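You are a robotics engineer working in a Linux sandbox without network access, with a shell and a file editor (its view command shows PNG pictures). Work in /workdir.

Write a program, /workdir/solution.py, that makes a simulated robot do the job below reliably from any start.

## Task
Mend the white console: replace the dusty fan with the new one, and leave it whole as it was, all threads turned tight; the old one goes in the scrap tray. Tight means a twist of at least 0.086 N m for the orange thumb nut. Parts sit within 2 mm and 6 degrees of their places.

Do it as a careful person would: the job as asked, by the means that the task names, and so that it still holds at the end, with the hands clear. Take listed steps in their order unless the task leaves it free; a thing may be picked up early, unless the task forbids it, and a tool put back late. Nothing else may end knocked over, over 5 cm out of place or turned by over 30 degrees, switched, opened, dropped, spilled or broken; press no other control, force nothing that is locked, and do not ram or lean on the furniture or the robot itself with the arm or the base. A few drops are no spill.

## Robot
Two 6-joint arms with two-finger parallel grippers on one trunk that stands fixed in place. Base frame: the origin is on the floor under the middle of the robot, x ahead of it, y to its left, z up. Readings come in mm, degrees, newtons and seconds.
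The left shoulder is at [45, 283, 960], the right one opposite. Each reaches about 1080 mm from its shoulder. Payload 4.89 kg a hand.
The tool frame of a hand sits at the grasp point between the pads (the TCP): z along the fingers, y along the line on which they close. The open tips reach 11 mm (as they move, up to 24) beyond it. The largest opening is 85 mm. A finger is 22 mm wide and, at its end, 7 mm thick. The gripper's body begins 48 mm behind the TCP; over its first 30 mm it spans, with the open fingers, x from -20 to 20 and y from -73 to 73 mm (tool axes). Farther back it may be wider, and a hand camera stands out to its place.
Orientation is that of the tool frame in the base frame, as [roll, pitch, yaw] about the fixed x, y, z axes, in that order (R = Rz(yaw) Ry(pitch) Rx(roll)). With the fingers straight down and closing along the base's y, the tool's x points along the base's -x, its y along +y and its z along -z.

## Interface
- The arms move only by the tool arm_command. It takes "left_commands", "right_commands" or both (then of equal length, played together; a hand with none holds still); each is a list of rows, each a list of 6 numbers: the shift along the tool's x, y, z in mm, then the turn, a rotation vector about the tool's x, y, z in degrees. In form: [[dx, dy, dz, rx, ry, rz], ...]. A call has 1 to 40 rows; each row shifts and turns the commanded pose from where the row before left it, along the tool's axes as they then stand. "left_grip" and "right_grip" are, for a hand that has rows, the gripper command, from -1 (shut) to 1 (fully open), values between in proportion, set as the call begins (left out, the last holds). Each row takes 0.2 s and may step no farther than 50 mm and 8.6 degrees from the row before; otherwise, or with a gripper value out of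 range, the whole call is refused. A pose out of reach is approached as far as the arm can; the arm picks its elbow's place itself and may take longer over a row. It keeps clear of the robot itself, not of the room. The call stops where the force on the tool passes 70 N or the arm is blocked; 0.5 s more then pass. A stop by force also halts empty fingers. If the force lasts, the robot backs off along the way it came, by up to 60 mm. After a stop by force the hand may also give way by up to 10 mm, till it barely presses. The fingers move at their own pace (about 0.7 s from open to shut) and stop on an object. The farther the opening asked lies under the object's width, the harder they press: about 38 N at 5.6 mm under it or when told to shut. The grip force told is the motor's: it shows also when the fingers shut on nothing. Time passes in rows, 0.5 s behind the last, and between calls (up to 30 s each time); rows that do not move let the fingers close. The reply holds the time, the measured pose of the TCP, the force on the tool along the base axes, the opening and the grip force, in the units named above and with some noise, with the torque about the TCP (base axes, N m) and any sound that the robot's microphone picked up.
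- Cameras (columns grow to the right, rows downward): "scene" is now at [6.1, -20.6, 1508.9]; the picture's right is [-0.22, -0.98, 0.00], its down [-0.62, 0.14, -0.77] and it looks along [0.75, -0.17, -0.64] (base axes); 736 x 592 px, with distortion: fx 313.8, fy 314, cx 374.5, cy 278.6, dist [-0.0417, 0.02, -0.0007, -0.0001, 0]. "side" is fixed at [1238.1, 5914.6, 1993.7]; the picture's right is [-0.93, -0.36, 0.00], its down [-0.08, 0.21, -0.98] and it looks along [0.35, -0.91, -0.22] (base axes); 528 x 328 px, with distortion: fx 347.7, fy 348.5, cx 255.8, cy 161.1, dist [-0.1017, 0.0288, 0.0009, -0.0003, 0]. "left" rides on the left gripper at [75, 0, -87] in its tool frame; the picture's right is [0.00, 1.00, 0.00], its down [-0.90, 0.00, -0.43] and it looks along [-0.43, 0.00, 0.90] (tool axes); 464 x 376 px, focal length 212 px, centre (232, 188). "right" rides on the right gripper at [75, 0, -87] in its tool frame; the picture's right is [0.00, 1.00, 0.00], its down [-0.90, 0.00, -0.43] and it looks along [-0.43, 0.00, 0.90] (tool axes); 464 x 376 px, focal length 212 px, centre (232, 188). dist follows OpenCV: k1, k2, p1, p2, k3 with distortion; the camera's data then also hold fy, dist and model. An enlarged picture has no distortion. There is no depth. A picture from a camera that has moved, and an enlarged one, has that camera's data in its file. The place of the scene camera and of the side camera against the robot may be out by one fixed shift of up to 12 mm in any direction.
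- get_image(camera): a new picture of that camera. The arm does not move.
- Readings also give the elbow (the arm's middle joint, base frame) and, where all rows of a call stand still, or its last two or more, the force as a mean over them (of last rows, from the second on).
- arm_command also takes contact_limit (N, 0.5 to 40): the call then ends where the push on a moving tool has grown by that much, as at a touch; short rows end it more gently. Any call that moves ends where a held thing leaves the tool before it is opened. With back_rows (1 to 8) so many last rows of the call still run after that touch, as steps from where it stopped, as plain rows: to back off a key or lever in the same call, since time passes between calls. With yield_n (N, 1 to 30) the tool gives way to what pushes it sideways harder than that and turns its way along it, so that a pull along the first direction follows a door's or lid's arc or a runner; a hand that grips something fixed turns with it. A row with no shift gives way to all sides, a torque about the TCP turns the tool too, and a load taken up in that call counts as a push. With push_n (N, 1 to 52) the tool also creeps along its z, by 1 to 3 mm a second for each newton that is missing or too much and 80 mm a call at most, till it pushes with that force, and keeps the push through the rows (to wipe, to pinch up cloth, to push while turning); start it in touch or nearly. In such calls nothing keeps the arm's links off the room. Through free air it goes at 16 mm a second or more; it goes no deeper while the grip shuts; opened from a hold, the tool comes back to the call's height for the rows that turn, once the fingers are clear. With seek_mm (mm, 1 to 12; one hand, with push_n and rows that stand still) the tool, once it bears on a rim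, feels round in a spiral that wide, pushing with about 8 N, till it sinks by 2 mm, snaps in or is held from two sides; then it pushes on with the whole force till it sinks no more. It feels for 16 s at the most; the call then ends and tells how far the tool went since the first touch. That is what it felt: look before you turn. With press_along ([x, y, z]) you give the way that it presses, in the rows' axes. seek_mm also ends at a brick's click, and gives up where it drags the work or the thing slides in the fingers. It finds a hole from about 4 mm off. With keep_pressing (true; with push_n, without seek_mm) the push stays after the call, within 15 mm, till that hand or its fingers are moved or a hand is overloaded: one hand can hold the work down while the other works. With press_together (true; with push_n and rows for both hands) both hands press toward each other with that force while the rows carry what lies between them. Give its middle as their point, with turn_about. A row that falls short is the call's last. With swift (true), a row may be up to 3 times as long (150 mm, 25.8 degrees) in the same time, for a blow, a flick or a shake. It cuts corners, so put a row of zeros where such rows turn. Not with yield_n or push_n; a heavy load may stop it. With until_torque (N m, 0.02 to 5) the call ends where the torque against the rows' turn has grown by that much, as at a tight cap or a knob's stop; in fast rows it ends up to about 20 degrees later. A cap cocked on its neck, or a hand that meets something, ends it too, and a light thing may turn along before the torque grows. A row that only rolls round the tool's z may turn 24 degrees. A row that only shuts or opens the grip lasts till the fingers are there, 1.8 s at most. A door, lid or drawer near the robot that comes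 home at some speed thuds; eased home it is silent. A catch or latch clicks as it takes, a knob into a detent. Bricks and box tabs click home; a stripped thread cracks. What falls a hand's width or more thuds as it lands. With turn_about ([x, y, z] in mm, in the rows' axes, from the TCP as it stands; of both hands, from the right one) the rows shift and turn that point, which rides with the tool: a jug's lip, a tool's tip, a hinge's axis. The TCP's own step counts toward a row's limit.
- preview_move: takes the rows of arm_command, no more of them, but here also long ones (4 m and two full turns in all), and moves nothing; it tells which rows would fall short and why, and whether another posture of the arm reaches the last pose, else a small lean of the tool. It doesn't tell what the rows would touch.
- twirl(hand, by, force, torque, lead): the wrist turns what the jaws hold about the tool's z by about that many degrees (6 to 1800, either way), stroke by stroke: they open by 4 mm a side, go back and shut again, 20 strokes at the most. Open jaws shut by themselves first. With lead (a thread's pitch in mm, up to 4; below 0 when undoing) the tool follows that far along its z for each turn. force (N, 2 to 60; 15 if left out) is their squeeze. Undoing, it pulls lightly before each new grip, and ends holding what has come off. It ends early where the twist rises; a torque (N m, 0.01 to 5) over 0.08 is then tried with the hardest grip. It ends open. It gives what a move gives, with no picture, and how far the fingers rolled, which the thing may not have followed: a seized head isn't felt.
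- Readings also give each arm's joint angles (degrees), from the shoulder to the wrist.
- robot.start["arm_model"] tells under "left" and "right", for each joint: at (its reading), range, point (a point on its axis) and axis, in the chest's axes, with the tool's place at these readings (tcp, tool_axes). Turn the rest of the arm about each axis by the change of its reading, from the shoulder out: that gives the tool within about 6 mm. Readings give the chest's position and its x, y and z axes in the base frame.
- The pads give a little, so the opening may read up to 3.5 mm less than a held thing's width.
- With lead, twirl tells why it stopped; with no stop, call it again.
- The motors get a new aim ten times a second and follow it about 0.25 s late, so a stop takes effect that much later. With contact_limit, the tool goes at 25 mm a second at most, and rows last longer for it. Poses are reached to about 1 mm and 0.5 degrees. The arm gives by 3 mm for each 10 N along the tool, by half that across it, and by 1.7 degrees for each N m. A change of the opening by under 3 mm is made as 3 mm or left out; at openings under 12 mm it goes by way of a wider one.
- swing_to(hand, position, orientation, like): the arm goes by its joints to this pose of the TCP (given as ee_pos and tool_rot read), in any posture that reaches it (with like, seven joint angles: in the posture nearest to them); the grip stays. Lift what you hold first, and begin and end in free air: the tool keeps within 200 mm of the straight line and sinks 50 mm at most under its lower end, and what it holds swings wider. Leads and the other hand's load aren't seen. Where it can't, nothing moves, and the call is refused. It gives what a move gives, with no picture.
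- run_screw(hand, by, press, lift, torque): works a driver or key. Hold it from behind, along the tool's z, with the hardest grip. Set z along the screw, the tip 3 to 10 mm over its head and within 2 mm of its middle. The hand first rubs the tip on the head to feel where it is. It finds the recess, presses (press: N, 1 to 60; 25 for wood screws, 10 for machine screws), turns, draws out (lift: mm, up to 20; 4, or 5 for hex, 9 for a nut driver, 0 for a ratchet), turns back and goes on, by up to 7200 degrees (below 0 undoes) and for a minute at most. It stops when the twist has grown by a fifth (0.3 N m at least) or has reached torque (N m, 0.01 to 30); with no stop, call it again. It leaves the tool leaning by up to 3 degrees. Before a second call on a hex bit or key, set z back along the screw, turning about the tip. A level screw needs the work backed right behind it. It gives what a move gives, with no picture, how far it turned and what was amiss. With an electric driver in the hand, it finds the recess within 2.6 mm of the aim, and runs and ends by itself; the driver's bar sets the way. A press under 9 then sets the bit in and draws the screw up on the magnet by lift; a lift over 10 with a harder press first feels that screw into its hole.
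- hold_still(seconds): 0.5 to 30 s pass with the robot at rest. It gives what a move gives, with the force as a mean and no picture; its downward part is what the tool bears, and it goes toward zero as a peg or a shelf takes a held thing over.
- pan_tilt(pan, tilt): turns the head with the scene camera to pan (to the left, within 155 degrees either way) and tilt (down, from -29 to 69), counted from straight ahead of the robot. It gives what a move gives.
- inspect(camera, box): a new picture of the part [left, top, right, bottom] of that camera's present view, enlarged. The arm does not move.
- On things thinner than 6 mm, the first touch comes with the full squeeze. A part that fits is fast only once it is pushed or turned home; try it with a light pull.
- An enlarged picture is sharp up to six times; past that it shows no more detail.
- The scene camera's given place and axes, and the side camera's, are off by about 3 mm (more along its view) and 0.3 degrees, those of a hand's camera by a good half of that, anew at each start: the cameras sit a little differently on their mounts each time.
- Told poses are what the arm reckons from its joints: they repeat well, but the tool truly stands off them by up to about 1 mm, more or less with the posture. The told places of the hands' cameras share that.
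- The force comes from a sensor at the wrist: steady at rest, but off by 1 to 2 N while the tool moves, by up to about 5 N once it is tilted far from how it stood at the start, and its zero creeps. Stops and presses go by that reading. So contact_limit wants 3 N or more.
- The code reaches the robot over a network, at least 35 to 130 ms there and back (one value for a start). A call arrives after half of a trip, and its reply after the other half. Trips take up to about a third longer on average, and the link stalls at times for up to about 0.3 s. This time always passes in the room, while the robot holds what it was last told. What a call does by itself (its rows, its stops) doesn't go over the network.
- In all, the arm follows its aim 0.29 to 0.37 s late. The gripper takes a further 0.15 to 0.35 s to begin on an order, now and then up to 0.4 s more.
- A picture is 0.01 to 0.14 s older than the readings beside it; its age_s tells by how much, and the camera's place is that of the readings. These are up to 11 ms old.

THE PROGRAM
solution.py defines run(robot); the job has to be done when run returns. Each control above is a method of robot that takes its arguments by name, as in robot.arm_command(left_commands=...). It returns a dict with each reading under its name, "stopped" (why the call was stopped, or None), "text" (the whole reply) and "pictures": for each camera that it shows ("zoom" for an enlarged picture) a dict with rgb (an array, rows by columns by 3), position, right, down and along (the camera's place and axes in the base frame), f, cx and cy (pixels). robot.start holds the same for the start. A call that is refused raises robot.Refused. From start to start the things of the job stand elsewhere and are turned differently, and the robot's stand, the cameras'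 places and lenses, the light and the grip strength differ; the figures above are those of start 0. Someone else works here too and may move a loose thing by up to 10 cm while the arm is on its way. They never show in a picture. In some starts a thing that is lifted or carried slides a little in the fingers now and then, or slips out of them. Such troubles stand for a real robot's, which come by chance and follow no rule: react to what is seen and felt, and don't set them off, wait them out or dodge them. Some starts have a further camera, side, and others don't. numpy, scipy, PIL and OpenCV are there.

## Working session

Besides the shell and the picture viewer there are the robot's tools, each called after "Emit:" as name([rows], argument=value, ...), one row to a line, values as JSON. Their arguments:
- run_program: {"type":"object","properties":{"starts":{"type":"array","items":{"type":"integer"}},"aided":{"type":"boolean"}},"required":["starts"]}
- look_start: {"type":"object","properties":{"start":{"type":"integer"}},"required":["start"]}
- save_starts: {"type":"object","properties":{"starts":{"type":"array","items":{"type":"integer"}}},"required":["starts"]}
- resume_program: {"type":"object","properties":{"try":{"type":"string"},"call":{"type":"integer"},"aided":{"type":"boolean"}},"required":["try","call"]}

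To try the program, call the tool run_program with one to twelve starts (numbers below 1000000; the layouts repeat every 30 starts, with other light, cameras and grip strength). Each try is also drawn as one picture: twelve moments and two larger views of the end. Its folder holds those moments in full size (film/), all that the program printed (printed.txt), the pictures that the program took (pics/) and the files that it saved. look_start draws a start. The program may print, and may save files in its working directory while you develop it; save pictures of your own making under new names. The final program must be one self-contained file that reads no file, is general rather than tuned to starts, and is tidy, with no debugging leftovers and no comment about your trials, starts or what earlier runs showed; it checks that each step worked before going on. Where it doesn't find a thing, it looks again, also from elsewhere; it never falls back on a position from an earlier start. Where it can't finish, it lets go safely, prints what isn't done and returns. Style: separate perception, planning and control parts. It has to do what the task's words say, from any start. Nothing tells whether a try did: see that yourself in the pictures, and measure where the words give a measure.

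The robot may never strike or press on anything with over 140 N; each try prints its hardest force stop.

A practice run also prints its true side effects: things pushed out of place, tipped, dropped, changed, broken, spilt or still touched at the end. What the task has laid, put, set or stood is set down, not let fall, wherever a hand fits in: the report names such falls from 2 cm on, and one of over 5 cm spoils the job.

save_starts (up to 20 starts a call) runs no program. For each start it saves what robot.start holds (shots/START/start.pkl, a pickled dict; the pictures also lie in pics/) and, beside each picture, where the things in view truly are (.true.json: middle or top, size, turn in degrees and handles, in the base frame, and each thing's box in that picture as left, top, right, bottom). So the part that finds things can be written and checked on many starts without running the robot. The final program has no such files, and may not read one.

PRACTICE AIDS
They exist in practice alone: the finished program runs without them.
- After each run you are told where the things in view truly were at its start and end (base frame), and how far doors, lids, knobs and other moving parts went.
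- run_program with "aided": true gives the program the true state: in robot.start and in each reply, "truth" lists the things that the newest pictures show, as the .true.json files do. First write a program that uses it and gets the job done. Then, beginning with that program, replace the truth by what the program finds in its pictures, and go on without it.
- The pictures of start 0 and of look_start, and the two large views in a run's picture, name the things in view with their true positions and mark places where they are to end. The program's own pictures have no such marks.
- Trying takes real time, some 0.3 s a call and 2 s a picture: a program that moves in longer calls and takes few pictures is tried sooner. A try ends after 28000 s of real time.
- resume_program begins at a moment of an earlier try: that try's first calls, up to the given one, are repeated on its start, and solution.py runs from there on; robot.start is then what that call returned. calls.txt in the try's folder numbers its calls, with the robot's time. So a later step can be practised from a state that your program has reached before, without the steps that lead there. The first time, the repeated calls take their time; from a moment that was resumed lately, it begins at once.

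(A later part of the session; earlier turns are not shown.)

```bash
cd /workdir && cat src/30_spot.py src/40_plan.py
```

```text
# ======================================================================================================
# Perception: finding things from afar
# ======================================================================================================

def console_pattern(half, grain, yaw):
    """How bright the closed console and the mat round it are in red, seen from above, and where that holds."""
    steps = np.arange(-round(half / grain), round(half / grain) + 1) * grain
    points = carry(pose(yaw=-yaw), np.stack([*np.meshgrid(steps, steps), np.zeros((len(steps),) * 2)], -1))
    u, v = np.abs(points[..., 0]), np.abs(points[..., 1])
    pattern = np.select([(u < 32) & (v < 8), (u < 52) & (v > 15) & (v < 57), (u > 77) & (u < 113) & (v < 70),
                         (u < 125) & (v < 90)], [0.2, 0.65, 0.7, 1.0], 0.55)
    return cv2.GaussianBlur(pattern.astype(np.float32), (0, 0), 0.8), ((u < 135) & (v < 100)).astype(np.float32)


def spot_console(view, plane, reach, grain=4.0):
    """How much (up to 1) the likeliest place within reach of a plane's origin looks like the console, and its pose."""
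    half = CONSOLE.radius + 15
    image, seen = view.from_above(plane, reach + half, grain)
    red, seen = cv2.GaussianBlur(image[..., 0] / 255, (0, 0), 0.8) * seen, seen.astype(np.float32)
    best = (0.0, plane)
    for yaw in range(0, 180, 3):
        pattern, mask = console_pattern(half, grain, yaw)
        area, a, aa, b, bb, ab = (cv2.matchTemplate(first, second * mask, cv2.TM_CCORR) for first, second in (
            (seen, 1), (red, 1), (red * red, 1), (seen, pattern), (seen, pattern * pattern), (red, pattern)))
        area = np.maximum(area, 1)
        spread = (aa - a * a / area + 1e-3 * area) * (bb - b * b / area + 1e-3 * area)
        score = (ab - a * b / area) / np.sqrt(np.maximum(spread, 1e-6)) * np.minimum(area / mask.sum() / 0.8, 1)
        row, column = np.unravel_index(score.argmax(), score.shape)
        if score[row, column] > best[0]:
            x, y = (np.array([column, row]) - (len(score) - 1) / 2) * grain
            best = (float(score[row, column]), plane @ pose((x, y, 0), yaw))
    return best


def white_balance(view, console):
    """The gains of red, green and blue that make the console's top a light grey."""
    return 205 / np.percentile(view.colours(carry(console, box((0, 0), (72, 80), 0)[:, :3])), 70, axis=0)


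def tint(colours):
    """Colours without their brightness."""
    return colours / (colours.sum(-1, keepdims=True) + 15)


def is_blue(colours):
    return tint(colours)[..., 2] - tint(colours)[..., 0] > 0.12


def is_brown(colours):
    return (tint(colours)[..., 0] - tint(colours)[..., 2] > 0.03) & (tint(colours)[..., 0] < 0.48)


def is_orange(colours):
    red, green, blue = np.moveaxis(tint(colours), -1, 0)
    return (red > 0.44) & (green - blue > 0.1 * (red - blue)) & (green - blue < 0.6 * (red - blue))


def is_red(colours):
    return (tint(colours)[..., 0] > 0.46) & ~is_orange(colours)


def is_grey(colours):
    return np.ptp(tint(colours), axis=-1) < 0.08


@dataclass(eq=False)
class Part:
    """One thing of the job."""
    name: str
    kind: Kind
    colour: object          # a test that the colours at the marks pass
    marks: np.ndarray
    seat: np.ndarray = None     # its pose in the console
    rim: float = 0.0            # the height over the seat at which it meets what guides it
    push: float = 10.0          # the force in N that takes it home
    place: np.ndarray = None    # where it was last seen, laid or held
    seated: bool = False
    dropped: bool = False

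    def has_colour(self, view, place):
        colours = view.colours(carry(place, self.marks[:, :3]))
        return len(colours) > 0 and self.colour(colours).mean() > 0.5

    def best_of(self, view, fits):
        """The first of the fits that is good and has the right colour, or None."""
        return next((f for f in fits if f.merit >= self.kind.good and self.has_colour(view, f.place)), None)


class Ground:
    """A map, in the console's frame, of where the mat and the bench are seen to be bare."""
    HALF, GRAIN = 640.0, 4.0

    def __init__(self):
        steps = np.arange(-self.HALF, self.HALF + 1, self.GRAIN)
        self.xy = np.stack(np.meshgrid(steps, steps), -1)
        self.bare = {level: np.zeros(self.xy.shape[:2], bool) for level in (BOARD_TOP, BENCH_TOP)}

    def plain(self, view, console, level):
        """The colours at a level, and where they are near, in sight and without an edge."""
        image, seen = view.from_above(raised(console, level), self.HALF, self.GRAIN / 2)
        image = cv2.GaussianBlur(image, (0, 0), 1.2)
        slope = np.hypot(*np.gradient(16 * np.sqrt(image), axis=(0, 1))).max(-1)
        near = np.linalg.norm(carry(inverse(console), view.camera[:3, 3])[:2] - self.xy, axis=-1) < 400
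        return image[::2, ::2], cv2.erode((seen & (slope < 3)).astype(np.uint8), np.ones((2, 2)))[::2, ::2] * near

    def add(self, view, console):
        view = view.behind(*view.screens, (console, CONSOLE_BODY))
        colours, plain = self.plain(view, console, BOARD_TOP)
        mat = cv2.morphologyEx(plain * is_blue(colours), cv2.MORPH_OPEN, np.ones((5, 5)))
        colours, plain = self.plain(view, console, BENCH_TOP)
        pale = plain * is_grey(colours) * (colours.mean(-1) > 110) * (self.xy[..., 1] < CONSOLE.half[1] + 30)
        _, patches = cv2.connectedComponents(cv2.morphologyEx(pale, cv2.MORPH_OPEN, np.ones((5, 5))))
        beside_mat = np.bincount(patches[cv2.dilate(mat, np.ones((13, 13))) > 0], minlength=patches.max() + 1)
        self.bare[BOARD_TOP] |= mat > 0
        self.bare[BENCH_TOP] |= (patches > 0) & (beside_mat[patches] > 20)


# ======================================================================================================
# Planning
# ======================================================================================================

DOWN = pose(axes=np.diag([-1.0, 1.0, -1.0]))    # the tool over a frame: fingers down, closing along its y
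TRAVEL = 50.0           # the TCP's height over the console's top on its way from place to place
OVERVIEW = 160.0        # the same for pictures of the whole mat
WIDE_OPEN = 85.0
WRIST_STOP = 168.0      # the last joint is used up to this far either way
THREAD_PITCH = 0.7


class Reach:
    """What an arm reaches with the fingers about straight down."""
    LINKS, WRIST, SIDE_STEP, HAND = 817.0, 100.0, 134.0, 242.0

    def __init__(self, start, side):
        self.foot = np.array(start["chest position"]) + np.array(start["arm_model"][side]["point"][0])

    def outward(self, frame):
        way = (frame[:3, 3] - self.foot) * [1, 1, 0]
        return way / np.linalg.norm(way)

    def spare(self, tool):
        """How much farther out the hand could go."""
        wrist = carry(tool, (0, 0, -self.HAND)) - self.foot
        level = np.sqrt(max(self.LINKS ** 2 - wrist[2] ** 2, 0))
        return float(np.hypot(level + self.WRIST, self.SIDE_STEP) - np.linalg.norm(wrist[:2]))

    def drawn_in(self, tool, spare=8.0):
        """The pose, brought as much nearer as the arm needs."""
        return pose(self.outward(tool) * min(self.spare(tool) - spare, 0)) @ tool

    def leaned(self, tool, pivot, spare=4.0):
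        """The pose, leaned back about a point by as much as the arm needs."""
        axis = np.cross(self.outward(tool), UP)
        for angle in range(25):
            leaning = pose(pivot) @ twist(np.r_[0, 0, 0, axis * angle]) @ pose(-pivot) @ tool
            if self.spare(leaning) >= spare:
                return leaning
        return None


def opening_for(kind):
    return kind.grip_width + 11


def grasp_of(kind):
    """The tool's pose in the frame of the thing that it holds."""
    return pose((0, 0, kind.grip_floor + 1 + tip_reach(kind.grip_width))) @ DOWN


def outline(kind, place):
    """Points on the upper edges of a thing."""
    return carry(place, box((0, 0), kind.half, kind.face, spacing=4)[:, :3])


def clearance(tool, opening, points):
    """How near the hand comes to any of the points."""
    local = carry(inverse(tool), points)[:, None]
    boxes = gripper_boxes(opening)
    return float(np.linalg.norm(np.maximum(np.maximum(boxes[:, 0] - local, local - boxes[:, 1]), 0), axis=-1).min())


def best_grasp(kind, place, yaw, obstacles):
    """Of the poses that a lying thing could have, the one to take it by: with room for the hand, with both
    fingers equally high, and near a yaw."""
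    def merit(option):
        room = min(clearance(option @ grasp_of(kind), opening_for(kind), obstacles), 8)
        return room - 15 * abs(option[2, 1]) - abs(wrap(yaw_of(option) - yaw)) / 60

    if kind is NUT:
        return max((pose(place[:3, 3], yaw + turn) for turn in (0, 45, -45, 90, -90)), key=merit)
    return max((place @ pose(yaw=turn) for turn in range(0, 360, kind.period)), key=merit)


def parking_spot(ground, console, reach, kind, things, margin):
    """The bare spot nearest to the robot with room for a thing and the hand, away from the other things."""
    half = max(kind.half[0] + margin, 26)
    points = carry(console, np.dstack([ground.xy, np.zeros(ground.xy.shape[:2])]))
    free = np.ones(points.shape[:2], bool)
    for other, place in things:
        room = 22 if other is FAN else 8
        free &= (np.abs(carry(inverse(place), points)[..., :2]) > np.add(other.half, room)).any(-1)
    obstacles = np.vstack([outline(other, place) for other, place in things])
    options = []
    for level, bare in ground.bare.items():
        fits = cv2.erode((bare & free).astype(np.uint8), np.ones((2 * round(half / ground.GRAIN) + 1,) * 2)) > 0
        costs = np.linalg.norm((points[fits] - reach.foot)[:, :2], axis=1) + (200 if level == BENCH_TOP else 0)
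        options += [(cost, *xy, level) for cost, xy in zip(costs, ground.xy[fits])]
    for _, *spot in sorted(options):
        tool = console @ pose(spot) @ grasp_of(kind)
        if (reach.spare(at_height(tool, console[2, 3] + TRAVEL)) > 15
                and clearance(tool, opening_for(kind), obstacles) > 12):
            return console @ pose(spot)
    return None


def parking_plan(ground, console, reach, kinds, things):
    """A spot for each of the kinds, as roomy as can be had, or None."""
    for margin in (16, 8, 4, 0):
        taken = list(things)
        for kind in kinds:
            spot = parking_spot(ground, console, reach, kind, taken, margin)
            if spot is None:
                break
            taken.append((kind, spot))
        else:
            return [spot for _, spot in taken[len(things):]]
    return None


def pose_in_tray(tray, held, reach, yaw, obstacles):
    """The tool's pose that lays the held fan on the tray's floor, with most room and least lean."""
    options = []
    for x, y, turn in product((0, -7, 7, -14, 14), (0, -6, 6, -12, 12), QUARTERS):
        place = tray @ pose((x, y, TRAY_FLOOR), turn)
        above = reach.leaned(raised(place @ inverse(held), 30), place[:3, 3] + 30 * UP)
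        if above is not None:
            tool = raised(above, -30)
            room = min(clearance(tool, FAN.grip_width + 6, obstacles), 5)
            options.append((room - tilt_of(tool) / 2 - np.hypot(x, y) / 20 - abs(wrap(yaw_of(place) - yaw)) / 90, tool))
    return max(options, key=lambda option: option[0])[1] if options else None


def rows_between(start, end):
    """Rows of arm_command that lead straight from one pose to another."""
    shift, turn = end[:3, 3] - start[:3, 3], untwist(inverse(start) @ end)[3:]
    count = int(max(np.linalg.norm(shift) / 48, np.linalg.norm(turn) / 8.4)) + 1
    frames = [pose(shift * k / count) @ start @ twist(np.r_[0, 0, 0, turn * k / count]) for k in range(count + 1)]
    return [untwist(inverse(a) @ b) for a, b in zip(frames, frames[1:])]


def roll_rows(angle, advance=0.0, step=24.0):
    """Rows that roll the tool about its z, while it goes on along it."""
    count = max(1, int(np.ceil(abs(angle) / step)))
    return [np.array([0, 0, advance, 0, 0, angle]) / count] * count


def travel_in(angle):
    """How far a nut goes along its thread in a turn by this angle."""
    return THREAD_PITCH * angle / 360


def spiral(step, rings):
    """Offsets round the origin, nearest first."""
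    return [(ring * step * np.cos(angle), ring * step * np.sin(angle), 0) for ring in range(rings + 1)
            for angle in np.linspace(0, 2 * np.pi, max(1, 6 * ring), endpoint=False)]
```

```bash
cd /workdir && cat src/50_arm.py
```

```text
# ======================================================================================================
# Control
# ======================================================================================================

class Mishap(Exception):
    """A step went wrong in a way that another attempt may mend."""


class Unfinished(Exception):
    """The job cannot go on."""


STILL = np.zeros(6)


class Arm:
    """One arm with its gripper and its camera."""

    def __init__(self, robot, side):
        self.robot, self.side = robot, side
        self.reach = Reach(robot.start, side)
        self.note(robot.start)
        self.first_picture = robot.start["pictures"][side]
        self.mount = inverse(self.tool) @ camera_pose(self.first_picture)
        self.camera_error, self.balance = np.eye(4), 1.0
        self.load, self.held = None, None   # the part in the fingers, and its pose in the tool's frame

    def note(self, reply):
        def reading(name):
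            return np.array(reply[f"{self.side}_{name}"], float)

        self.tool = pose(reading("ee_pos"), axes=Rotation.from_euler("xyz", reading("tool_rot"), degrees=True).as_matrix())
        self.torque = reading("ft_torque")[2]
        self.width, self.wrist = float(reading("width")), reading("joint angles")[-1]
        self.stopped = reply["stopped"]

    def play(self, rows, opening=None, **options):
        """Plays rows and tells whether they ran to their end. Raises Mishap if the part in the fingers is lost."""
        if opening is not None:
            options[f"{self.side}_grip"] = float(np.clip(2 * opening / WIDE_OPEN - 1, -1, 1))
        for first in range(0, len(rows), 40):
            options[f"{self.side}_commands"] = [[float(value) for value in row] for row in rows[first:first + 40]]
            self.note(self.robot.arm_command(**options))
            if self.stopped:
                break
        if self.load and self.width < self.load.kind.grip_width - 5:
            lost, self.load = self.load, None
            lost.place, lost.seated, lost.dropped = self.tool @ self.held, False, True
            raise Mishap(f"the {lost.name} slipped out of the fingers")
        return not self.stopped

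    def move(self, *stops, opening=None):
        """Goes through the poses in free air."""
        stops = [self.tool, *stops]
        rows = [row for start, end in zip(stops, stops[1:]) for row in rows_between(start, end)]
        if not self.play(rows, opening) or np.linalg.norm((self.tool - stops[-1])[:3, 3]) > 6:
            self.play([STILL] * 3)
            raise Mishap("the arm did not get to where it was sent")

    def travel(self, target, height, opening=None):
        """Goes up to a height, across, and down to the target."""
        height = max(height, target[2, 3])
        above = self.reach.drawn_in(at_height(target, height), 4)
        if self.tool[2, 3] < height - 3 and apart(self.tool, target) > 3:
            self.move(self.reach.drawn_in(at_height(self.tool, height), 4))
        self.untangle(above)
        self.move(*([above] if apart(self.tool, target) > 3 and height > target[2, 3] else []), target, opening=opening)

    def wrist_at(self, target):
        """The angle that the last joint would have at the target, if it turned the short way."""
        before, after = self.reach.outward(self.tool), self.reach.outward(target)
        swing = np.degrees(np.arctan2(np.cross(before, after)[2], before @ after))
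        return self.wrist + swing + wrap(yaw_of(self.tool) - yaw_of(target))

    def untangle(self, target):
        """Rolls the hand on the spot where the turn to the target is long or would pass the wrist's stop."""
        turn = wrap(yaw_of(self.tool) - yaw_of(target))
        if abs(self.wrist_at(target)) > WRIST_STOP + 4:
            turn -= np.copysign(360, self.wrist_at(target))
        if abs(turn) > 100:
            self.roll_to(np.clip(self.wrist + turn, -WRIST_STOP, WRIST_STOP))

    def roll_to(self, wrist):
        self.play(roll_rows(wrist - self.wrist))

    def settle(self, target, tolerance):
        """Works the last tenths of a millimetre out of the pose. The joints stick, so each try takes a run-up."""
        for _ in range(3):
            error = untwist(inverse(self.tool) @ target)
            if np.hypot(*error[:2]) < tolerance and abs(error[5]) < tolerance:
                return
            outward = self.reach.outward(self.tool)
            away = twist(np.r_[self.tool[:3, :3].T @ (3 * np.cross(UP, outward) - 3 * outward + UP), 0, 0, 1])
            self.play([untwist(away), STILL, untwist(inverse(away) @ twist(error * [0.5, 0.5, 0, 0, 0, 0.5]))])

    def advance(self, distance, limit, way=(0, 0, 1)):
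        """Goes slowly along a way in the tool's axes, and tells whether a push of limit N stopped the hand."""
        count = int(abs(distance) / 4) + 1
        return not self.play([np.r_[way, 0, 0, 0] * distance / count] * count, contact_limit=limit)

    def feel(self, distance, limit=4.0):
        """Goes down slowly, or up for a distance under 0, and tells whether something stopped the hand."""
        return self.advance(distance, limit, self.tool[:3, :3].T @ -UP)

    def feel_down_to(self, height, limit=4.0):
        return self.feel(self.tool[2, 3] - height, limit)

    def grip(self, part):
        self.play([STILL], opening=0)
        if not -3.5 < self.width - part.kind.grip_width < 2:
            self.play([STILL], opening=opening_for(part.kind))
            raise Mishap(f"the fingers did not get hold of the {part.name}")
        self.load, self.held = part, inverse(self.tool) @ part.place
        self.held[1, 3] = 0

    def release(self, room=8.0):
        part, self.load = self.load, None
        self.play([STILL], opening=part.kind.grip_width + room)

    def view_of(self, picture):
        camera = camera_pose(picture)
        view = View(picture, camera @ self.camera_error, camera @ inverse(self.mount), self.width, self.balance)
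        view.screens = [(view.tool @ self.held, self.load.kind.body)] if self.load else []
        return view

    def look(self, points=None):
        """A new picture, enlarged round the points if there are any."""
        if points is None:
            return self.view_of(self.robot.get_image(camera=self.side)["pictures"][self.side])
        box = View(self.first_picture, self.tool @ self.mount @ self.camera_error).box_round(points)
        return self.view_of(self.robot.inspect(camera=self.side, box=box)["pictures"]["zoom"])
```

```bash
cd /workdir && cat src/60_job.py
```

```text
# ======================================================================================================
# The job
# ======================================================================================================

USUAL_TOP = 818.0           # about the height of the console's top on a work bench: where the search begins
REST = (400.0, 640.0, 1150.0)   # where the left hand waits
TIGHT = 0.12                # N m; the job asks for 0.086 at least
STROKE = 2 * WRIST_STOP
THREAD_LENGTH = 4.0         # a nut takes this far over its seat
ATTEMPTS = 7


class Job:
    def __init__(self, robot):
        self.robot = robot
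        self.arm = Arm(robot, "right")
        self.console = None
        self.ground = Ground()
        self.spots = {}
        blades = circle((0, 0), 12, 12)
        self.hatch = Part("hatch", HATCH, is_grey, box((0, 0), (60, 60), 6), raised(pose(), HATCH_SEAT), 6, 25)
        self.filter = Part("dust filter", FILTER, is_grey, box((0, 0), (40, 40), 6), raised(pose(), FILTER_SEAT), 12)
        self.guard = Part("guard", GUARD, is_grey, circle((0, 0), 4, 10), raised(pose(), GUARD_SEAT), 10)
        self.old_fan = Part("dusty fan", FAN, is_brown, blades, raised(pose(), FAN_SEAT), 25)
        self.new_fan = Part("new fan", FAN, is_blue, blades, raised(pose(), FAN_SEAT), 25)
        self.nuts = [Part(f"{which} nut", NUT, is_orange, circle((0, 0), 5, 10), rim=8, push=5)
                     for which in ("first", "second")]
        self.tray = Part("scrap tray", TRAY, is_red, box((0, 0), (48, 43), 15))
        self.stack = [self.hatch, self.filter, *self.nuts, self.guard]
        self.parts = [self.hatch, self.filter, self.guard, self.old_fan, self.new_fan, *self.nuts, self.tray]
        for part in (*self.stack, self.old_fan):
            part.seated = True

    def steps(self):
        """The job as a list of what is to be done, the method that does it, and that method's arguments."""
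        return [("find the console", self.find_console), ("look over the bench", self.survey),
                *[(f"take out the {part.name}", self.take_out, part) for part in self.stack],
                ("put the dusty fan in the scrap tray", self.scrap),
                *[(f"fit the {part.name}", self.put_in, part) for part in [self.new_fan, *self.stack[::-1]]],
                ("check the work", self.check)]

    @staticmethod
    def attempt(method, *arguments):
        for _ in range(ATTEMPTS):
            try:
                return method(*arguments)
            except Mishap as mishap:
                reason = str(mishap)
                print(f"Setback: {reason}.")
        raise Unfinished(reason)

    # ---- Getting about

    @property
    def top(self):
        return self.console[2, 3]

    def travel(self, target, opening=None):
        self.arm.travel(target, self.top + TRAVEL, opening)

    def hover(self, place, height=TRAVEL):
        """Brings the hand over a place, as near as it reaches, and opens it if it is empty."""
        tool = self.arm.reach.drawn_in(at_height(levelled(place), self.top + height) @ DOWN)
        self.travel(tool, None if self.arm.load else WIDE_OPEN)

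    def things(self, but=None):
        """The kinds and places of the console and of what lies about it."""
        lying = [part for part in self.parts if part.place is not None and not part.seated]
        return [(CONSOLE, self.console)] + [(p.kind, p.place) for p in lying if p not in (but, self.arm.load)]

    def obstacles(self, but=None):
        return np.vstack([carry(self.console, WELL_EDGES), *[outline(*thing) for thing in self.things(but)]])

    # ---- Finding the console

    def console_guesses(self):
        """Places that look like the console, in the first pictures and then in new ones from elsewhere."""
        plane = pose((550, -150, USUAL_TOP))
        pictures = self.robot.start["pictures"]
        other = Arm(self.robot, "left")
        views = [View(pictures["scene"]), self.arm.view_of(pictures["right"]), other.view_of(pictures["left"])]
        other.travel(pose(REST) @ DOWN, REST[2])
        for bearing in (0, 45, -45, 20):
            guesses = sorted((spot_console(view, plane, 650) for view in views), key=lambda guess: -guess[0])
            yield from (place for likeness, place in guesses if likeness > 0.35)
            station = at_height(pose(self.arm.reach.foot, bearing) @ pose((550, 0, 0)), USUAL_TOP + 220)
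            self.arm.travel(station @ DOWN, station[2, 3], WIDE_OPEN)
            views = [self.arm.look(), View(self.robot.get_image(camera="scene")["pictures"]["scene"])]

    def find_console(self):
        for guess in self.console_guesses():
            outward = self.arm.reach.outward(guess)
            self.console = turned_near(guess, np.degrees(np.arctan2(outward[1], outward[0])) - 90, 180)
            self.hover(self.console @ pose((-80, 0, 0)), OVERVIEW)
            view = self.arm.look()
            likeness, place = max((spot_console(view, raised(self.console, height), 60, 2.5)
                                   for height in range(-36, 37, 12)), key=lambda guess: guess[0])
            if likeness > 0.4:
                self.console = turned_near(place, yaw_of(self.console), 180)
                self.arm.balance = white_balance(view, self.console)
                if self.measure_console():
                    return
        raise Unfinished("the console is not to be seen")

    def measure_console(self):
        """Finds the console's exact pose and the camera's error, by a touch and by pictures from two sides."""
        self.hover(self.console, TRAVEL + 25)
        self.arm.travel(self.console @ pose((-95, 0, TRAVEL)) @ DOWN, self.top + TRAVEL + 25, 14)
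        if not self.arm.feel_down_to(self.top):
            return False
        self.console = at_height(self.console, self.arm.tool[2, 3] - tip_reach(self.arm.width))
        views, places = [], []
        for turn in (180, 0):
            self.hover(self.console @ pose(yaw=turn), TRAVEL + 12)
            views.append(self.arm.look())
            guesses = [raised(self.console, height) for height in (-4, -2, 0, 2, 4)]
            found = locate(views[-1], CLOSED_CONSOLE, guesses, 12, 4, FREE, count=2)[0]
            if found.merit < CLOSED_CONSOLE.good:
                return False
            places.append(found.place)
        self.arm.camera_error, self.console = calibrate(views, places, self.top)
        return True

    def sight_console(self, view):
        """Follows the console in the little play that its cradle leaves it."""
        found = locate(view, CONSOLE, [self.console], 2, 1, LYING, count=1)[0]
        if found.merit >= CONSOLE.good:
            self.console = found.place

    # ---- Finding the other things

    def levels(self, part):
        """The heights on which a part may lie."""
        levels = [BOARD_TOP, BENCH_TOP]
        if part.seat is not None:
            levels += [BOARD_TOP + TRAY_FLOOR, part.seat[2, 3], part.seat[2, 3] + part.rim, 0.0]
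        return self.top + np.unique(levels)

    def stations(self):
        return [self.console @ pose((x, y, 0)) for x, y in ((-130, 0), (-390, -50), (260, 0), (-260, 90), (0, -120))]

    def spot(self, view, part):
        """The likely places of a part in a picture taken from high up."""
        below = pose(view.camera[:3, 3] + 90 * view.camera[:3, 2], yaw_of(self.console))
        fits = locate(view, part.kind, [at_height(below, level) for level in self.levels(part)], 260, 180, FREE)
        places = [other.place for other in self.nuts if part.kind is NUT and other is not part]
        known = len(places)
        for found in fits:
            if (found.merit > part.kind.good - 0.2 and part.has_colour(view, found.place)
                    and all(view.pixels_apart(found.place, place) > 8 for place in places)):
                places.append(found.place)
        return places[known:]

    def survey(self):
        """Finds the new fan, the tray, and spots for the part in the hand and for those that are to come out."""
        wanted = [part for part in self.parts if part is self.arm.load or part.seated and part in self.stack]
        self.ground = Ground()
        for station in self.stations():
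            self.hover(station, OVERVIEW)
            view = self.arm.look()
            self.ground.add(view, self.console)
            for part in (self.new_fan, self.tray):
                if part.place is None:
                    part.place = next(iter(self.spot(view, part)), None)
            spots = parking_plan(self.ground, self.console, self.arm.reach, [p.kind for p in wanted], self.things())
            if spots and self.new_fan.place is not None and self.tray.place is not None:
                self.spots.update(zip(wanted, spots))
                return
        raise Unfinished("the new fan, the scrap tray or room for the parts is not to be seen")

    def on_levels(self, part, guess):
        return [at_height(levelled(guess), level) for level in self.levels(part) if abs(level - guess[2, 3]) < 15]

    def examine(self, part, guess):
        """The exact place of a loose part that lies about at a guess, flat or tilted, or None."""
        self.hover(pose(guess[:3, 3], yaw_of(self.console)) if part is self.tray else guess)
        view = self.arm.look(part.kind.surround(guess, 16))
        tilts = [levelled(guess) @ twist(np.r_[0, 0, 0, 12 * np.cos(way), 12 * np.sin(way), 0])
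                 for way in np.arange(8) * np.pi / 4]
        fits = locate(view, part.kind, [*self.on_levels(part, guess), guess, *tilts], 12, 10, TILTED, count=2)
        found = part.best_of(view, sorted(fits, key=lambda f: 0.02 * min(tilt_of(f.place), 4) - f.merit))
        return None if found is None else trued(found.place)

    def examine_nut(self, nut, guess):
        """The same for a nut. It is too small for its size to tell its height, so two pictures must agree on it."""
        views = []
        for shift in (self.arm.mount[0, 3], 0):
            self.hover(guess @ pose((shift, 0, 0)))
            views.append(self.arm.look(NUT.surround(guess, 16)))
        pairs = [[nut.best_of(view, locate(view, NUT, [place], 14, 0, LYING)) for view in views]
                 for place in self.on_levels(nut, guess)]
        gaps = [(apart(first.place, second.place), second.place) for first, second in pairs if first and second]
        gap, place = min(gaps, key=lambda pair: pair[0], default=(np.inf, None))
        return place if gap < 1.5 else None

    def guesses(self, part):
        """Where a loose part may be: where it last was, and then where it shows from high up."""
        if not part.dropped:
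            yield part.place
        for station in [pose(part.place[:3, 3], yaw_of(self.console)), *self.stations()]:
            self.hover(station, OVERVIEW)
            yield from self.spot(self.arm.look(), part)[:2]

    def find(self, part):
        for guess in self.guesses(part):
            guess = best_grasp(part.kind, guess, yaw_of(self.console), self.obstacles(part))
            place = self.examine_nut(part, guess) if part.kind is NUT else self.examine(part, guess)
            if place is not None:
                part.place, part.dropped = place, False
                return
        raise Unfinished(f"the {part.name} is not to be seen")

    def sight_in_console(self, part):
        """Looks for a part in its seat, and tells whether it is there."""
        self.hover(self.console)
        view = self.arm.look()
        self.sight_console(view)
        if part.seat is None:
            self.assign_studs(view)
        part.place = self.console @ part.seat
        if part.kind.radius < 50:
            view = self.arm.look(part.kind.surround(part.place, 8))
        found = part.best_of(view, locate(view, part.kind, [part.place], 3, 4, LYING if part.kind is NUT else FREE))
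        if found is not None:
            part.place = found.place
        return found is not None

    def assign_studs(self, view):
        seats = [pose((x, y, NUT_SEAT)) for x, y in product((-STUD_PITCH, STUD_PITCH), repeat=2)]
        seats = [seat for seat in seats if self.nuts[0].has_colour(view, self.console @ seat)]
        if len(seats) != len(self.nuts):
            raise Mishap("the two thumb nuts are not to be seen")
        for nut, seat in zip(self.nuts, seats):
            nut.seat, nut.place = seat, self.console @ seat

    # ---- Taking and laying down

    def take(self, part):
        """Gets a part into the fingers and lifts it clear, wherever it is."""
        if self.arm.load is part:
            return
        if not (part.seated and self.sight_in_console(part)):
            self.find(part)
            part.seated = apart(part.place, self.console @ part.seat) < 4
        if part.seated and part.kind is NUT:
            self.unscrew(part)
        else:
            part.place = best_grasp(part.kind, trued(part.place), yaw_of(self.console), self.obstacles(part))
            self.close_on(part)
        if self.arm.feel(-(part.rim + 2 if part.seated else 4), limit=20):
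            self.arm.release()
            raise Mishap(f"the {part.name} is stuck")
        part.seated = False
        self.arm.move(self.arm.reach.drawn_in(at_height(self.arm.tool, self.top + TRAVEL), 4))

    def reach_round(self, part, grasp):
        """Brings the open fingers down on both sides of a part."""
        above = grasp @ pose((0, 0, part.kind.grip_floor - part.kind.height - 4))
        self.travel(above, opening_for(part.kind))
        self.arm.settle(above, 0.45 if part.kind is NUT else 1.0)
        if self.arm.advance(np.linalg.norm((grasp - self.arm.tool)[:3, 3]), limit=6):
            if self.arm.tool[2, 3] > grasp[2, 3] + 2.5:
                raise Mishap(f"something is in the way of the fingers at the {part.name}")

    def close_on(self, part):
        grasp = self.arm.reach.leaned(part.place @ grasp_of(part.kind), part.place[:3, 3])
        if grasp is None:
            raise Unfinished(f"the {part.name} is out of reach")
        self.reach_round(part, grasp)
        self.arm.grip(part)

    def measure_held(self, view=None):
        """Finds how the part sits in the fingers, and tells whether it could be made out."""
        kind = self.arm.load.kind
        if view is None or kind.radius < 50:
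            view = self.arm.look(kind.surround(self.arm.tool @ self.arm.held, 8))
        view, guess = view.behind(), view.tool @ self.arm.held
        found = locate(view, kind, [guess], 10, 6, LYING if kind is NUT else HELD)[0]
        if kind is not NUT:
            slid = [guess @ twist(np.r_[0, 0, rise, 0, tilt, 0]) for rise in (-3, 0, 3) for tilt in (-6, 0, 6)]
            other = locate(view, kind, slid, 10, 6, HELD, count=1)[0]
            found = other if other.merit > found.merit + 0.08 else found
        if found.merit >= kind.good:
            self.arm.held = inverse(view.tool) @ turned_near(found.place, yaw_of(guess), kind.period)
        return found.merit >= kind.good

    def set_down(self, tool):
        """Lowers the held part until it stands, about where the tool has this pose, and lets go of it.

        Tells whether it did.
        """
        part = self.arm.load
        self.travel(raised(tool, 30))
        if not self.arm.feel_down_to(tool[2, 3] - 14) or self.arm.tool[2, 3] > tool[2, 3] + 8:
            return False
        part.place = levelled(self.arm.tool @ self.arm.held)
        self.arm.release(6 if part is self.old_fan else 11)
        self.arm.move(self.arm.reach.drawn_in(raised(self.arm.tool, 30), 2))
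        return True

    def lay_aside(self):
        """Lays the held part on its spot."""
        part = self.arm.load
        if part not in self.spots:
            self.survey()
        self.hover(self.spots[part])
        self.measure_held()
        if not self.set_down(self.spots[part] @ inverse(self.arm.held)):
            del self.spots[part]
            raise Mishap(f"the spot for the {part.name} is not free")

    def take_out(self, part):
        self.take(part)
        self.lay_aside()

    def scrap(self):
        self.take(self.old_fan)
        self.find(self.tray)
        self.measure_held()
        tool = pose_in_tray(levelled(self.tray.place), self.arm.held, self.arm.reach, yaw_of(self.console),
                            self.obstacles())
        if tool is None:
            raise Unfinished("the scrap tray is out of reach")
        if not (self.set_down(tool) and self.fan_is_in_tray()):
            raise Mishap("the dusty fan did not come to lie on the tray's floor")

    def fan_is_in_tray(self):
        self.find(self.tray)
        self.find(self.old_fan)
        corners = carry(inverse(self.tray.place) @ self.old_fan.place, FAN.corners)
        return (np.abs(corners) < (*TRAY.half, TRAY.height)).all()

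    # ---- Fitting

    def lower_into_seat(self, part):
        """Lowers the held part into its seat, or a nut onto the beginning of its thread."""
        self.travel(at_height(self.console @ part.seat @ inverse(self.arm.held), self.top + TRAVEL))
        view = self.arm.look()
        if not self.measure_held(view):
            raise Mishap(f"the {part.name} is not to be made out in the fingers")
        self.sight_console(view)
        seat = self.console @ part.seat
        if part.kind is NUT:
            if np.hypot(*self.arm.held[:2, 3]) > 0.9:
                raise Mishap(f"the {part.name} is off the middle of the fingers")
            self.arm.roll_to(-WRIST_STOP)
            seat = seat @ pose(yaw=yaw_of(self.arm.tool @ self.arm.held) - yaw_of(seat))
        stop = THREAD_LENGTH if part.kind is NUT else 0.0
        for offset in spiral(0.6, 1):
            tool = seat @ pose(offset) @ inverse(self.arm.held)
            self.arm.move(raised(tool, part.rim + 3))
            self.arm.settle(raised(tool, part.rim + 3), 0.4)
            touched = self.arm.feel_down_to(tool[2, 3] + stop - 3 - 0.4 * part.push, part.push)
            if touched and self.arm.tool[2, 3] < tool[2, 3] + stop + 2:
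                return
        raise Mishap(f"the {part.name} does not go into its seat")

    def put_in(self, part):
        if self.arm.load:
            self.lay_aside()    # after a setback, begin with a fresh hold
        self.take(part)
        self.lower_into_seat(part)
        if part.kind is NUT:
            self.screw_on(part)
        else:
            self.arm.release()
            part.seated = True
        if not self.sits_right(part):
            raise Mishap(f"the {part.name} does not sit right")

    def sits_right(self, part):
        if not self.sight_in_console(part):
            return False
        seat = turned_near(self.console @ part.seat, yaw_of(part.place), part.kind.period)
        return np.abs(carry(part.place, part.kind.corners) - carry(seat, part.kind.corners)).max() < 2

    # ---- The thumb nuts

    def comes_along(self):
        """Tries the nut in the fingers with a light pull."""
        before = self.arm.tool[2, 3]
        self.arm.play([[0, 0, -2.5, 0, 0, 0], STILL])
        return self.arm.tool[2, 3] > before + 1.2

    def unscrew(self, nut):
        """Ends with the nut off its thread and in the fingers."""
        stud = self.console @ nut.seat
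        self.hover(pose(stud[:3, 3], yaw_of(self.console)))
        self.arm.roll_to(WRIST_STOP)
        grasp = pose(stud[:3, 3], yaw_of(self.arm.tool @ DOWN)) @ grasp_of(NUT)
        self.reach_round(nut, grasp)
        rise = travel_in(STROKE)
        for stroke in range(1, 15):
            self.arm.play([STILL, *roll_rows(-STROKE, -rise)], opening=0)
            if self.arm.width < NUT.grip_width - 3.5:
                raise Mishap(f"the fingers did not get hold of the {nut.name}")
            pulled = stroke * rise > THREAD_LENGTH - 1
            if pulled and self.comes_along():
                self.arm.load, self.arm.held = nut, inverse(grasp_of(NUT))
                return
            too_high = self.arm.tool[2, 3] + 2.5 * pulled - (grasp[2, 3] + min(stroke * rise, THREAD_LENGTH))
            self.arm.play([STILL, *roll_rows(STROKE, too_high)], opening=NUT.grip_width + 8)
        raise Unfinished(f"the {nut.name} does not come off")

    def screw_on(self, nut):
        """Turns the nut that rests on its stud down until it is tight, and lets go of it."""
        end = (self.console @ nut.seat @ grasp_of(NUT))[2, 3]
        self.arm.play([[0, 0, 1, 0, 0, 0]])
        self.arm.load, nut.seated = None, True
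        to_go = THREAD_LENGTH
        for _ in range(14):
            start = self.arm.wrist
            ran_free = self.arm.play([STILL, *roll_rows(WRIST_STOP - start, travel_in(STROKE))], opening=0,
                                     until_torque=TIGHT / 2)
            to_go = max(to_go - travel_in(self.arm.wrist - start), 0)
            too_high = self.arm.tool[2, 3] - end - to_go
            self.arm.play([STILL, *roll_rows(-WRIST_STOP - self.arm.wrist, too_high)], opening=NUT.grip_width + 8)
            if not ran_free and self.tighten():
                if to_go > 2:
                    raise Mishap(f"the {nut.name} binds on its thread")
                return
        raise Mishap(f"the {nut.name} does not get tight")

    def tighten(self):
        """Turns the nut in small steps, and tells whether the twist rose to what is wanted.

        The twist is read with the hand at rest, when it is no more than what the thread holds.
        """
        self.arm.play([STILL] * 4)
        zero, twists = self.arm.torque, [0.0, 0.0]
        self.arm.play([STILL], opening=0)
        while min(twists[-2:]) < TIGHT and len(twists) < (40 if max(twists) > TIGHT / 3 else 14):
            self.arm.play([*roll_rows(3 if twists[-1] > 0.8 * TIGHT else 6), STILL, STILL])
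            twists.append(self.arm.torque - zero)
        self.arm.play([STILL], opening=NUT.grip_width + 8)
        return min(twists[-2:]) >= TIGHT

    # ---- The end

    def check(self):
        if self.arm.load is self.old_fan or not self.fan_is_in_tray():
            self.scrap()
        if self.arm.load or not self.sits_right(self.hatch):
            self.put_in(self.hatch)

    def let_go(self):
        """Lays down what the hand may hold, and lifts the hand clear."""
        if self.arm.load:
            self.lay_aside()
        self.arm.move(self.arm.reach.drawn_in(at_height(self.arm.tool, USUAL_TOP + OVERVIEW + 40)))


def run(robot):
    job = Job(robot)
    steps = job.steps()
    try:
        while steps:
            job.attempt(*steps[0][1:])
            del steps[0]
    except (Unfinished, robot.Refused) as trouble:
        print(f"Stopped: {trouble}. Not done: {'; '.join(name for name, *_ in steps)}.")
    try:
        job.attempt(job.let_go)
    except (Unfinished, robot.Refused) as trouble:
        print(f"The hand is not clear: {trouble}.")
```

```bash
cd /workdir && cat dev/debug.py dev/build.sh dev/resume.py dev/lg dev/full dev/tv.py dev/t1.py; cat dev/ex/nutseek.py; ls; ls runs 2>/dev/null | tail -30; nproc
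```

```text
# ---- development only
import pickle as _pk, os as _os, traceback as _tb, time as _time
_log = open("log.txt", "w", buffering=1); _n = [0]; _t = [0]; _calls = [0]
np.set_printoptions(precision=2, suppress=True, linewidth=200)
def _S(T): return '%s y%.2f t%.2f' % (T[:3, 3], yaw_of(T), tilt_of(T))
_J = [None]; _seen = set(); _T = [None]
def _C(T):
    j = _J[0]
    return _S(T if j is None or j.console is None else inverse(j.console) @ T)
def L(*a): print(*a, file=_log)
class _Robot:
    def __init__(s, r): s.r = r; s.start = r.start; s.Refused = r.Refused
    def __getattr__(s, n):
        f = getattr(s.r, n)
        def call(**k):
            rep = f(**k); _calls[0] += 1
            if 't' in rep: _t[0] = rep['t']
            if 'right_ee_pos' in rep:
                rows = k.get('right_commands', [])
                T = pose(rep['right_ee_pos'], axes=Rotation.from_euler('xyz', rep['right_tool_rot'], degrees=True).as_matrix())
                extra = [l for l in rep['text'].split('\n') if not l.startswith(('t:', 'left_', 'right_', 'chest', 'head pan', 'stopped in row', 'left joints', 'right joints'))]
                L('  #%d t%.0f %s n%d %s' % (_calls[0], rep['t'], '' if n == 'arm_command' else n, len(rows), {a[-6:]: round(b, 2) for a, b in k.items() if not isinstance(b, (list, str))}),
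                  _C(T @ DOWN), 'j%.0f' % rep['right_joint angles'][-1], 'F', rep['right_contact_force'], 'Tz', rep['right_ft_torque'][2], 'w', rep['right_width'], rep['right_finger_force'], (rep['stopped'] or '').replace('(right hand): ','').replace('the force on the tool changed by as much as was asked','touch').split('; the commanded')[0][:150], *extra)
            if rep.get('truth'): _T[0] = rep['truth']
            for x in rep.get('truth') or []:
                if 'centre' in x and any(w in x['name'] for w in ('fan', 'nut', 'guard', 'filter', 'tray', 'white')):
                    key = (x['name'], tuple(x['centre']), x.get('yaw'), x.get('tilt'))
                    if key not in _seen:
                        _seen.add(key); j = _J[0]
                        T = pose((*x['centre'][:2], x['foot_top_z'][0]), x.get('yaw') or 0)
                        L('      TRUE', x['name'], _C(T), 'tilt', x.get('tilt'), {a: b for a, b in x.items() if a not in ('name', 'centre', 'yaw', 'tilt', 'foot_top_z', 'size', 'box')})
            return rep
        return call
_look = Arm.look
def look(self, points=None):
    v = _look(self, points); _n[0] += 1; v.n = _n[0]
    j = _J[0]
    _pk.dump(dict(v.__dict__, rgb=np.clip(v.rgb, 0, 255).astype(np.uint8), console=j.console, truth=_T[0], held=self.held, load=self.load and self.load.name), open('v%03d.pkl' % v.n, 'wb'))
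    L('  #%d view %d%s' % (_calls[0], v.n, '' if points is None else ' zoom'))
    return v
Arm.look = look
_locate = locate
_names = {id(globals()[n]): n for n in 'HATCH FILTER GUARD FAN NUT TRAY CONSOLE CLOSED_CONSOLE'.split()}
def locate(view, kind, guesses, *a, **k):
    t = _time.process_time(); fs = _locate(view, kind, guesses, *a, **k)
    if not fs: L('    fit none'); return fs
    _pk.dump((getattr(view, 'n', 0), _names[id(kind)], guesses, a, k, [(f.place, f.quality, f.seen) for f in fs], view.screens), open('fits.pkl', 'ab'))
    L('    fit v%d %s' % (getattr(view, 'n', 0), _names[id(kind)]), _C(fs[0].place), 'vs guess', untwist(inverse(guesses[0]) @ fs[0].place), 'q', [round(f.merit, 2) for f in fs[:4]], 'seen %.2f' % fs[0].seen, '%.1fs' % (_time.process_time() - t))
    return fs
def _trace(name):
    f = getattr(Job, name)
    def g(self, *a, **k):
        L('%s %s t%.0f #%d' % (name, ' '.join(x.name for x in a if isinstance(x, Part)), _t[0], _calls[0]))
        try: r = f(self, *a, **k)
        except (Mishap, Unfinished) as e:
            L('!!', name, type(e).__name__, e); raise
        if name == 'measure_console': L('   console', _S(self.console), 'cam', untwist(self.arm.camera_error), 'bal', self.arm.balance)
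        if name == 'survey': L('   ', [(p.name, _C(s)) for p, s in self.spots.items()], _C(self.tray.place), _C(self.new_fan.place))
        if name in ('measure_held', 'close_on'): L('    held', untwist(grasp_of(self.arm.load.kind) @ self.arm.held))
        return r
    setattr(Job, name, g)
for _name in 'find_console measure_console survey find take close_on measure_held set_down take_out lay_aside scrap lower_into_seat put_in unscrew screw_on tighten check let_go'.split():
    if hasattr(Job, _name): _trace(_name)
_init = Job.__init__
def _i(self, robot): _J[0] = self; _init(self, robot)
Job.__init__ = _i
_steps = Job.steps
_RESUME = None; _EXPERIMENT = None
_PF = ('seat', 'place', 'seated', 'dropped')
def _state(j):
    a = j.arm; ix = lambda p: None if p is None else j.parts.index(p)
    st = j.robot.start
    start = {k: v for k, v in st.items() if k not in ('pictures', 'truth')}
    start['pictures'] = {'right': dict(st['pictures']['right'], rgb=np.zeros(np.shape(st['pictures']['right']['rgb']), np.uint8))}
    return dict(call=_calls[0], start=start, console=j.console, spots={ix(p): s for p, s in j.spots.items()}, parts=[{k: getattr(p, k) for k in _PF} for p in j.parts],
                arm=dict(camera_error=a.camera_error, balance=a.balance, held=a.held), load=ix(a.load))
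def _restore(j, s):
    j.console = s['console']; j.spots = {j.parts[i]: v for i, v in s['spots'].items()}
    for p, d in zip(j.parts, s['parts']): p.__dict__.update(d)
    j.arm.__dict__.update(s['arm']); j.arm.load = None if s['load'] is None else j.parts[s['load']]
def steps(self):
    out = []
    def wrapped(i, f):
        def g(*a):
            if not _os.path.exists('state%02d.pkl' % i):
                _pk.dump(dict(_state(self), step=i), open('state%02d.pkl' % i, 'wb')); L('STEP %d call %d' % (i, _calls[0]))
            return f(*a)
        return g
    out = [(s[0], wrapped(i, s[1]), *s[2:]) for i, s in enumerate(_steps(self))]
    if _RESUME:
        _restore(self, _RESUME); self.arm.note(self.robot.r.start); out = out[_RESUME['step']:_RESUME.get('end')]
    if _EXPERIMENT: return [('experiment', _EXPERIMENT, self)]
    return out
Job.steps = steps
_run = run
def run(robot):
    r = _Robot(robot)
    if _RESUME: r.start = _RESUME['start']; _calls[0] = _RESUME['call']
    try: _run(r)
    except Exception: _tb.print_exc(); _tb.print_exc(file=_log)
    print('time', _t[0], 'calls', _calls[0], 'views', _n[0])
#!/bin/sh
cd /workdir
cat src/[0-9]*.py > solution.py
[ "$1" = clean ] || cat dev/debug.py >> solution.py
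python3 -m py_compile solution.py && python3 -m pyflakes solution.py 2>/dev/null | head -20
wc -l solution.py
"""resume.py RUN STEP [END] [experiment file]: builds solution.py to go on from that step"""
import sys,glob,pickle,zlib,base64,subprocess,os
os.chdir('/workdir'); subprocess.run(['dev/build.sh'])
d=glob.glob(f'runs/{sys.argv[1]}*')[0]
s=pickle.load(open(f'{d}/state{int(sys.argv[2]):02d}.pkl','rb'))
rest=sys.argv[3:]
if rest and rest[0].isdigit(): s['end']=int(rest.pop(0))
with open('solution.py','a') as f:
    f.write('\nimport zlib as _z, base64 as _b\n_RESUME = _pk.loads(_z.decompress(_b.b64decode(%r)))\n'%base64.b64encode(zlib.compress(pickle.dumps(s))))
    if rest: f.write(open(rest[0]).read())
print('try',os.path.basename(d),'call',s['call'])
#!/bin/sh
# lg RUN [pattern-from] [n]: key lines of a log
sed -e "s/ right joints allow[^]]*\]//; s/ left joints allow[^]]*\]//" /workdir/runs/$1*/log.txt | grep -v "TRUE\|view [0-9]" | grep -v "^  #" | cut -c1-${2:-190}
#!/bin/sh
# full RUN from-pattern to-pattern [width]
sed -e "s/ right joints allow[^]]*\]//; s/ left joints allow[^]]*\]//" /workdir/runs/$1*/log.txt | awk "/$2/,/$3/" | grep -v "view [0-9]" | cut -c1-${4:-170}
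import sys,time,glob,pickle; sys.path.insert(0,'dev')
exec(''.join(open(f).read() for f in sorted(glob.glob('src/[0-9]*.py'))))
from geo import pk,truth; from mont import mont
np.set_printoptions(precision=2,suppress=True,linewidth=170)
def V(tag,d='g18',corr=np.eye(4)):
    p=pk(tag,d); return View(p,camera_pose(p)@corr,pose(p['tcp'],axes=p['R']),p['w'])
def overlay(v,kind,place,k=2):
    im=cv2.resize(np.clip(255*(v.rgb[:,:,::-1]/255)**.8,0,255).astype(np.uint8),None,fx=k,fy=k,interpolation=cv2.INTER_CUBIC)
    pts,px,ac,w=match_edges(v,kind,place,0.5); pr=v.project(carry(place,pts))
    for a,b,n,ww in zip(pr,px,ac,w):
        good=ww>0 and abs((a-b)@n)<max(.7,.25*v.pixels_per_mm(place[:3,3]))
        cv2.circle(im,tuple(((a+.5)*k*16-8).astype(int)),20,(0,255,0) if good else (0,0,255),-1,cv2.LINE_AA,4)
    return im
def S(T): return '%s yaw %.2f tilt %.2f'%(T[:3,3],yaw_of(T),tilt_of(T))
def start_views(s):
    st=pickle.load(open(f'shots/{s}/start.pkl','rb')); out={}
    for n,p in st['pictures'].items():
        tool=None
        if n in('left','right'): tool=pose(st[n+'_ee_pos'],axes=Rotation.from_euler('xyz',st[n+'_tool_rot'],degrees=True).as_matrix())
        out[n]=View(p,None,tool,85)
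    return st,out
def RV(run,n):
    d=pickle.load(open(glob.glob(f'runs/{run}*/v{n:03d}.pkl')[0],'rb')); v=View.__new__(View); v.__dict__.update(d); v.rgb=d['rgb'].astype(np.float32); return v
def FITS(run):
    f=open(glob.glob(f'runs/{run}*/fits.pkl')[0],'rb'); out=[]
    while True:
        try: out.append(pickle.load(f))
        except EOFError: return out
def show(run,ns,cols=3,w=620,refit=False):
    F=FITS(run); ims=[];L=[]
    for n in ns:
        v=RV(run,n); fs=[f for f in F if f[0]==n]
        if not fs: ims.append(np.clip(255*(v.rgb[:,:,::-1]/255)**.8,0,255).astype(np.uint8)); L.append(str(n)); continue
        _,name,gs,a,k,res,scr=fs[-1]; kind=globals()[name]; v.screens=scr; place=res[0][0]; q=res[0][1]
        if refit: f=locate(v,kind,gs,*a,**k)[0]; place,q=f.place,f.quality
        ims.append(overlay(v,kind,place)); L.append('%d %s %.2f'%(n,name,q))
    mont(ims,cols,w,'dev/t.png',L)
exec(open('dev/tv.py').read())
def floor_at(c):
    def f(p):
        q=(inverse(c)@p)[:2,3]
        return c[2,3]+np.array((-18,0) if (np.abs(q)<(125,90)).all() else (-78,-60))
    return f
ims=[];L=[]
for n in (10,13,15,20,23):
    v=RV('020_start0',n); c=v.console; t=time.process_time()
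    plane=c@pose((-225,3,-30))
    ps=TiltedSearch(v,FILTER,plane,120).run(floor_at(c)); t1=time.process_time()-t
    fs=sorted((fit([v],FILTER,p,TILTED,spans=(3,2,1.4,1,.7,.5)) for p in ps),key=lambda f:-f.merit)
    print(n,'%.1fs %.1fs'%(t1,time.process_time()-t),S(inverse(c)@ps[0]),'|',S(inverse(c)@fs[0].place),[round(f.merit,2) for f in fs])
    ims.append(overlay(v,FILTER,fs[0].place)); L.append(str(n))
mont(ims,3,620,'dev/t.png',L)
def _EXPERIMENT(job):
    arm=job.arm; nut=job.nuts[1]
    def true():
        c=[x for x in _T[0] if 'thumb nut' in x['name']]
        x=min(c,key=lambda x:np.hypot(*(np.array(x['centre'][:2])-arm.tool[:2,3])))
        return '%s tilt %s'%(_C(pose((*x['centre'][:2],x['foot_top_z'][0]))),x['tilt'])
    job.find(nut)
    job.reach_round(nut,nut.place@grasp_of(NUT))
    arm.play([STILL],opening=17.5); arm.grip(nut); print(true(),_C(arm.tool@DOWN))
    arm.move(at_height(arm.tool,job.top+TRAVEL))
    job.travel(at_height(job.console@nut.seat@inverse(arm.held),job.top+TRAVEL))
    job.sight_console(arm.look()); arm.look(NUT.surround(arm.tool@arm.held,8))
    seat=job.console@nut.seat
    for off in [(0,0),(.7,0),(-.7,0),(0,.7),(0,-.7),(1.4,0),(-1.4,0),(0,1.4),(0,-1.4),(2.1,0),(0,2.1),(-2.8,0)]:
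        tool=seat@pose((*off,0))@inverse(arm.held)
        arm.move(raised(tool,11)); arm.settle(raised(tool,11),.3)
        arm.feel_down_to(tool[2,3]-1,5)
        r=job.robot.arm_command(right_commands=[[0]*6]*2); arm.note(r)
        print(off,'at',(inverse(seat)@arm.tool@arm.held)[:3,3],r['right_contact_force'],true())
        if arm.tool[2,3]>tool[2,3]+6:
            t=r['t']; r=job.robot.arm_command(right_commands=[[0]*6]*2,push_n=6,seek_mm=3); arm.note(r)
            print('    seek %.0fs'%(r['t']-t),(inverse(seat)@arm.tool@arm.held)[:3,3],r['right_contact_force'],true(),r['stopped'],[l for l in r['text'].split('\n') if 'seek' in l or 'felt' in l or 'touch' in l])
        arm.move(at_height(arm.tool,tool[2,3]+11))
    arm.load=None
__pycache__
dev
pics
runs
shots
solution.py
src
start0
003_start21
004_start0
005_start0
006_start0
007_start0
008_start0
009_start0
010_start0
011_start12
011_start18
012_start18
013_start0
014_start0
015_start0
016_start0
017_start1
018_start3
019_start3
020_start0
020_start1
020_start10
020_start13
020_start5
020_start7
021_start10
022_start10
2
```

```bash
cd /workdir && ls runs/020_start1 | head -30; ls runs/020_start1/film; dev/full 020_start1/ 'STEP 2 ' 'STEP 4 ' 200 | head -80
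```

```text
calls.txt
film
film.png
fits.pkl
log.txt
pics
printed.txt
solution.py
state00.pkl
state01.pkl
state02.pkl
state03.pkl
state04.pkl
state05.pkl
state06.pkl
state07.pkl
state08.pkl
state09.pkl
state10.pkl
state11.pkl
state12.pkl
state13.pkl
state14.pkl
v001.pkl
v002.pkl
v003.pkl
v004.pkl
v005.pkl
v006.pkl
v007.pkl
00_0s.png
01_26s.png
02_64s.png
03_90s.png
04_145s.png
05_183s.png
06_259s.png
07_325s.png
08_449s.png
09_555s.png
10_724s.png
11_788s.pngsed: can't read /workdir/runs/020_start1/*/log.txt: No such file or directory
```

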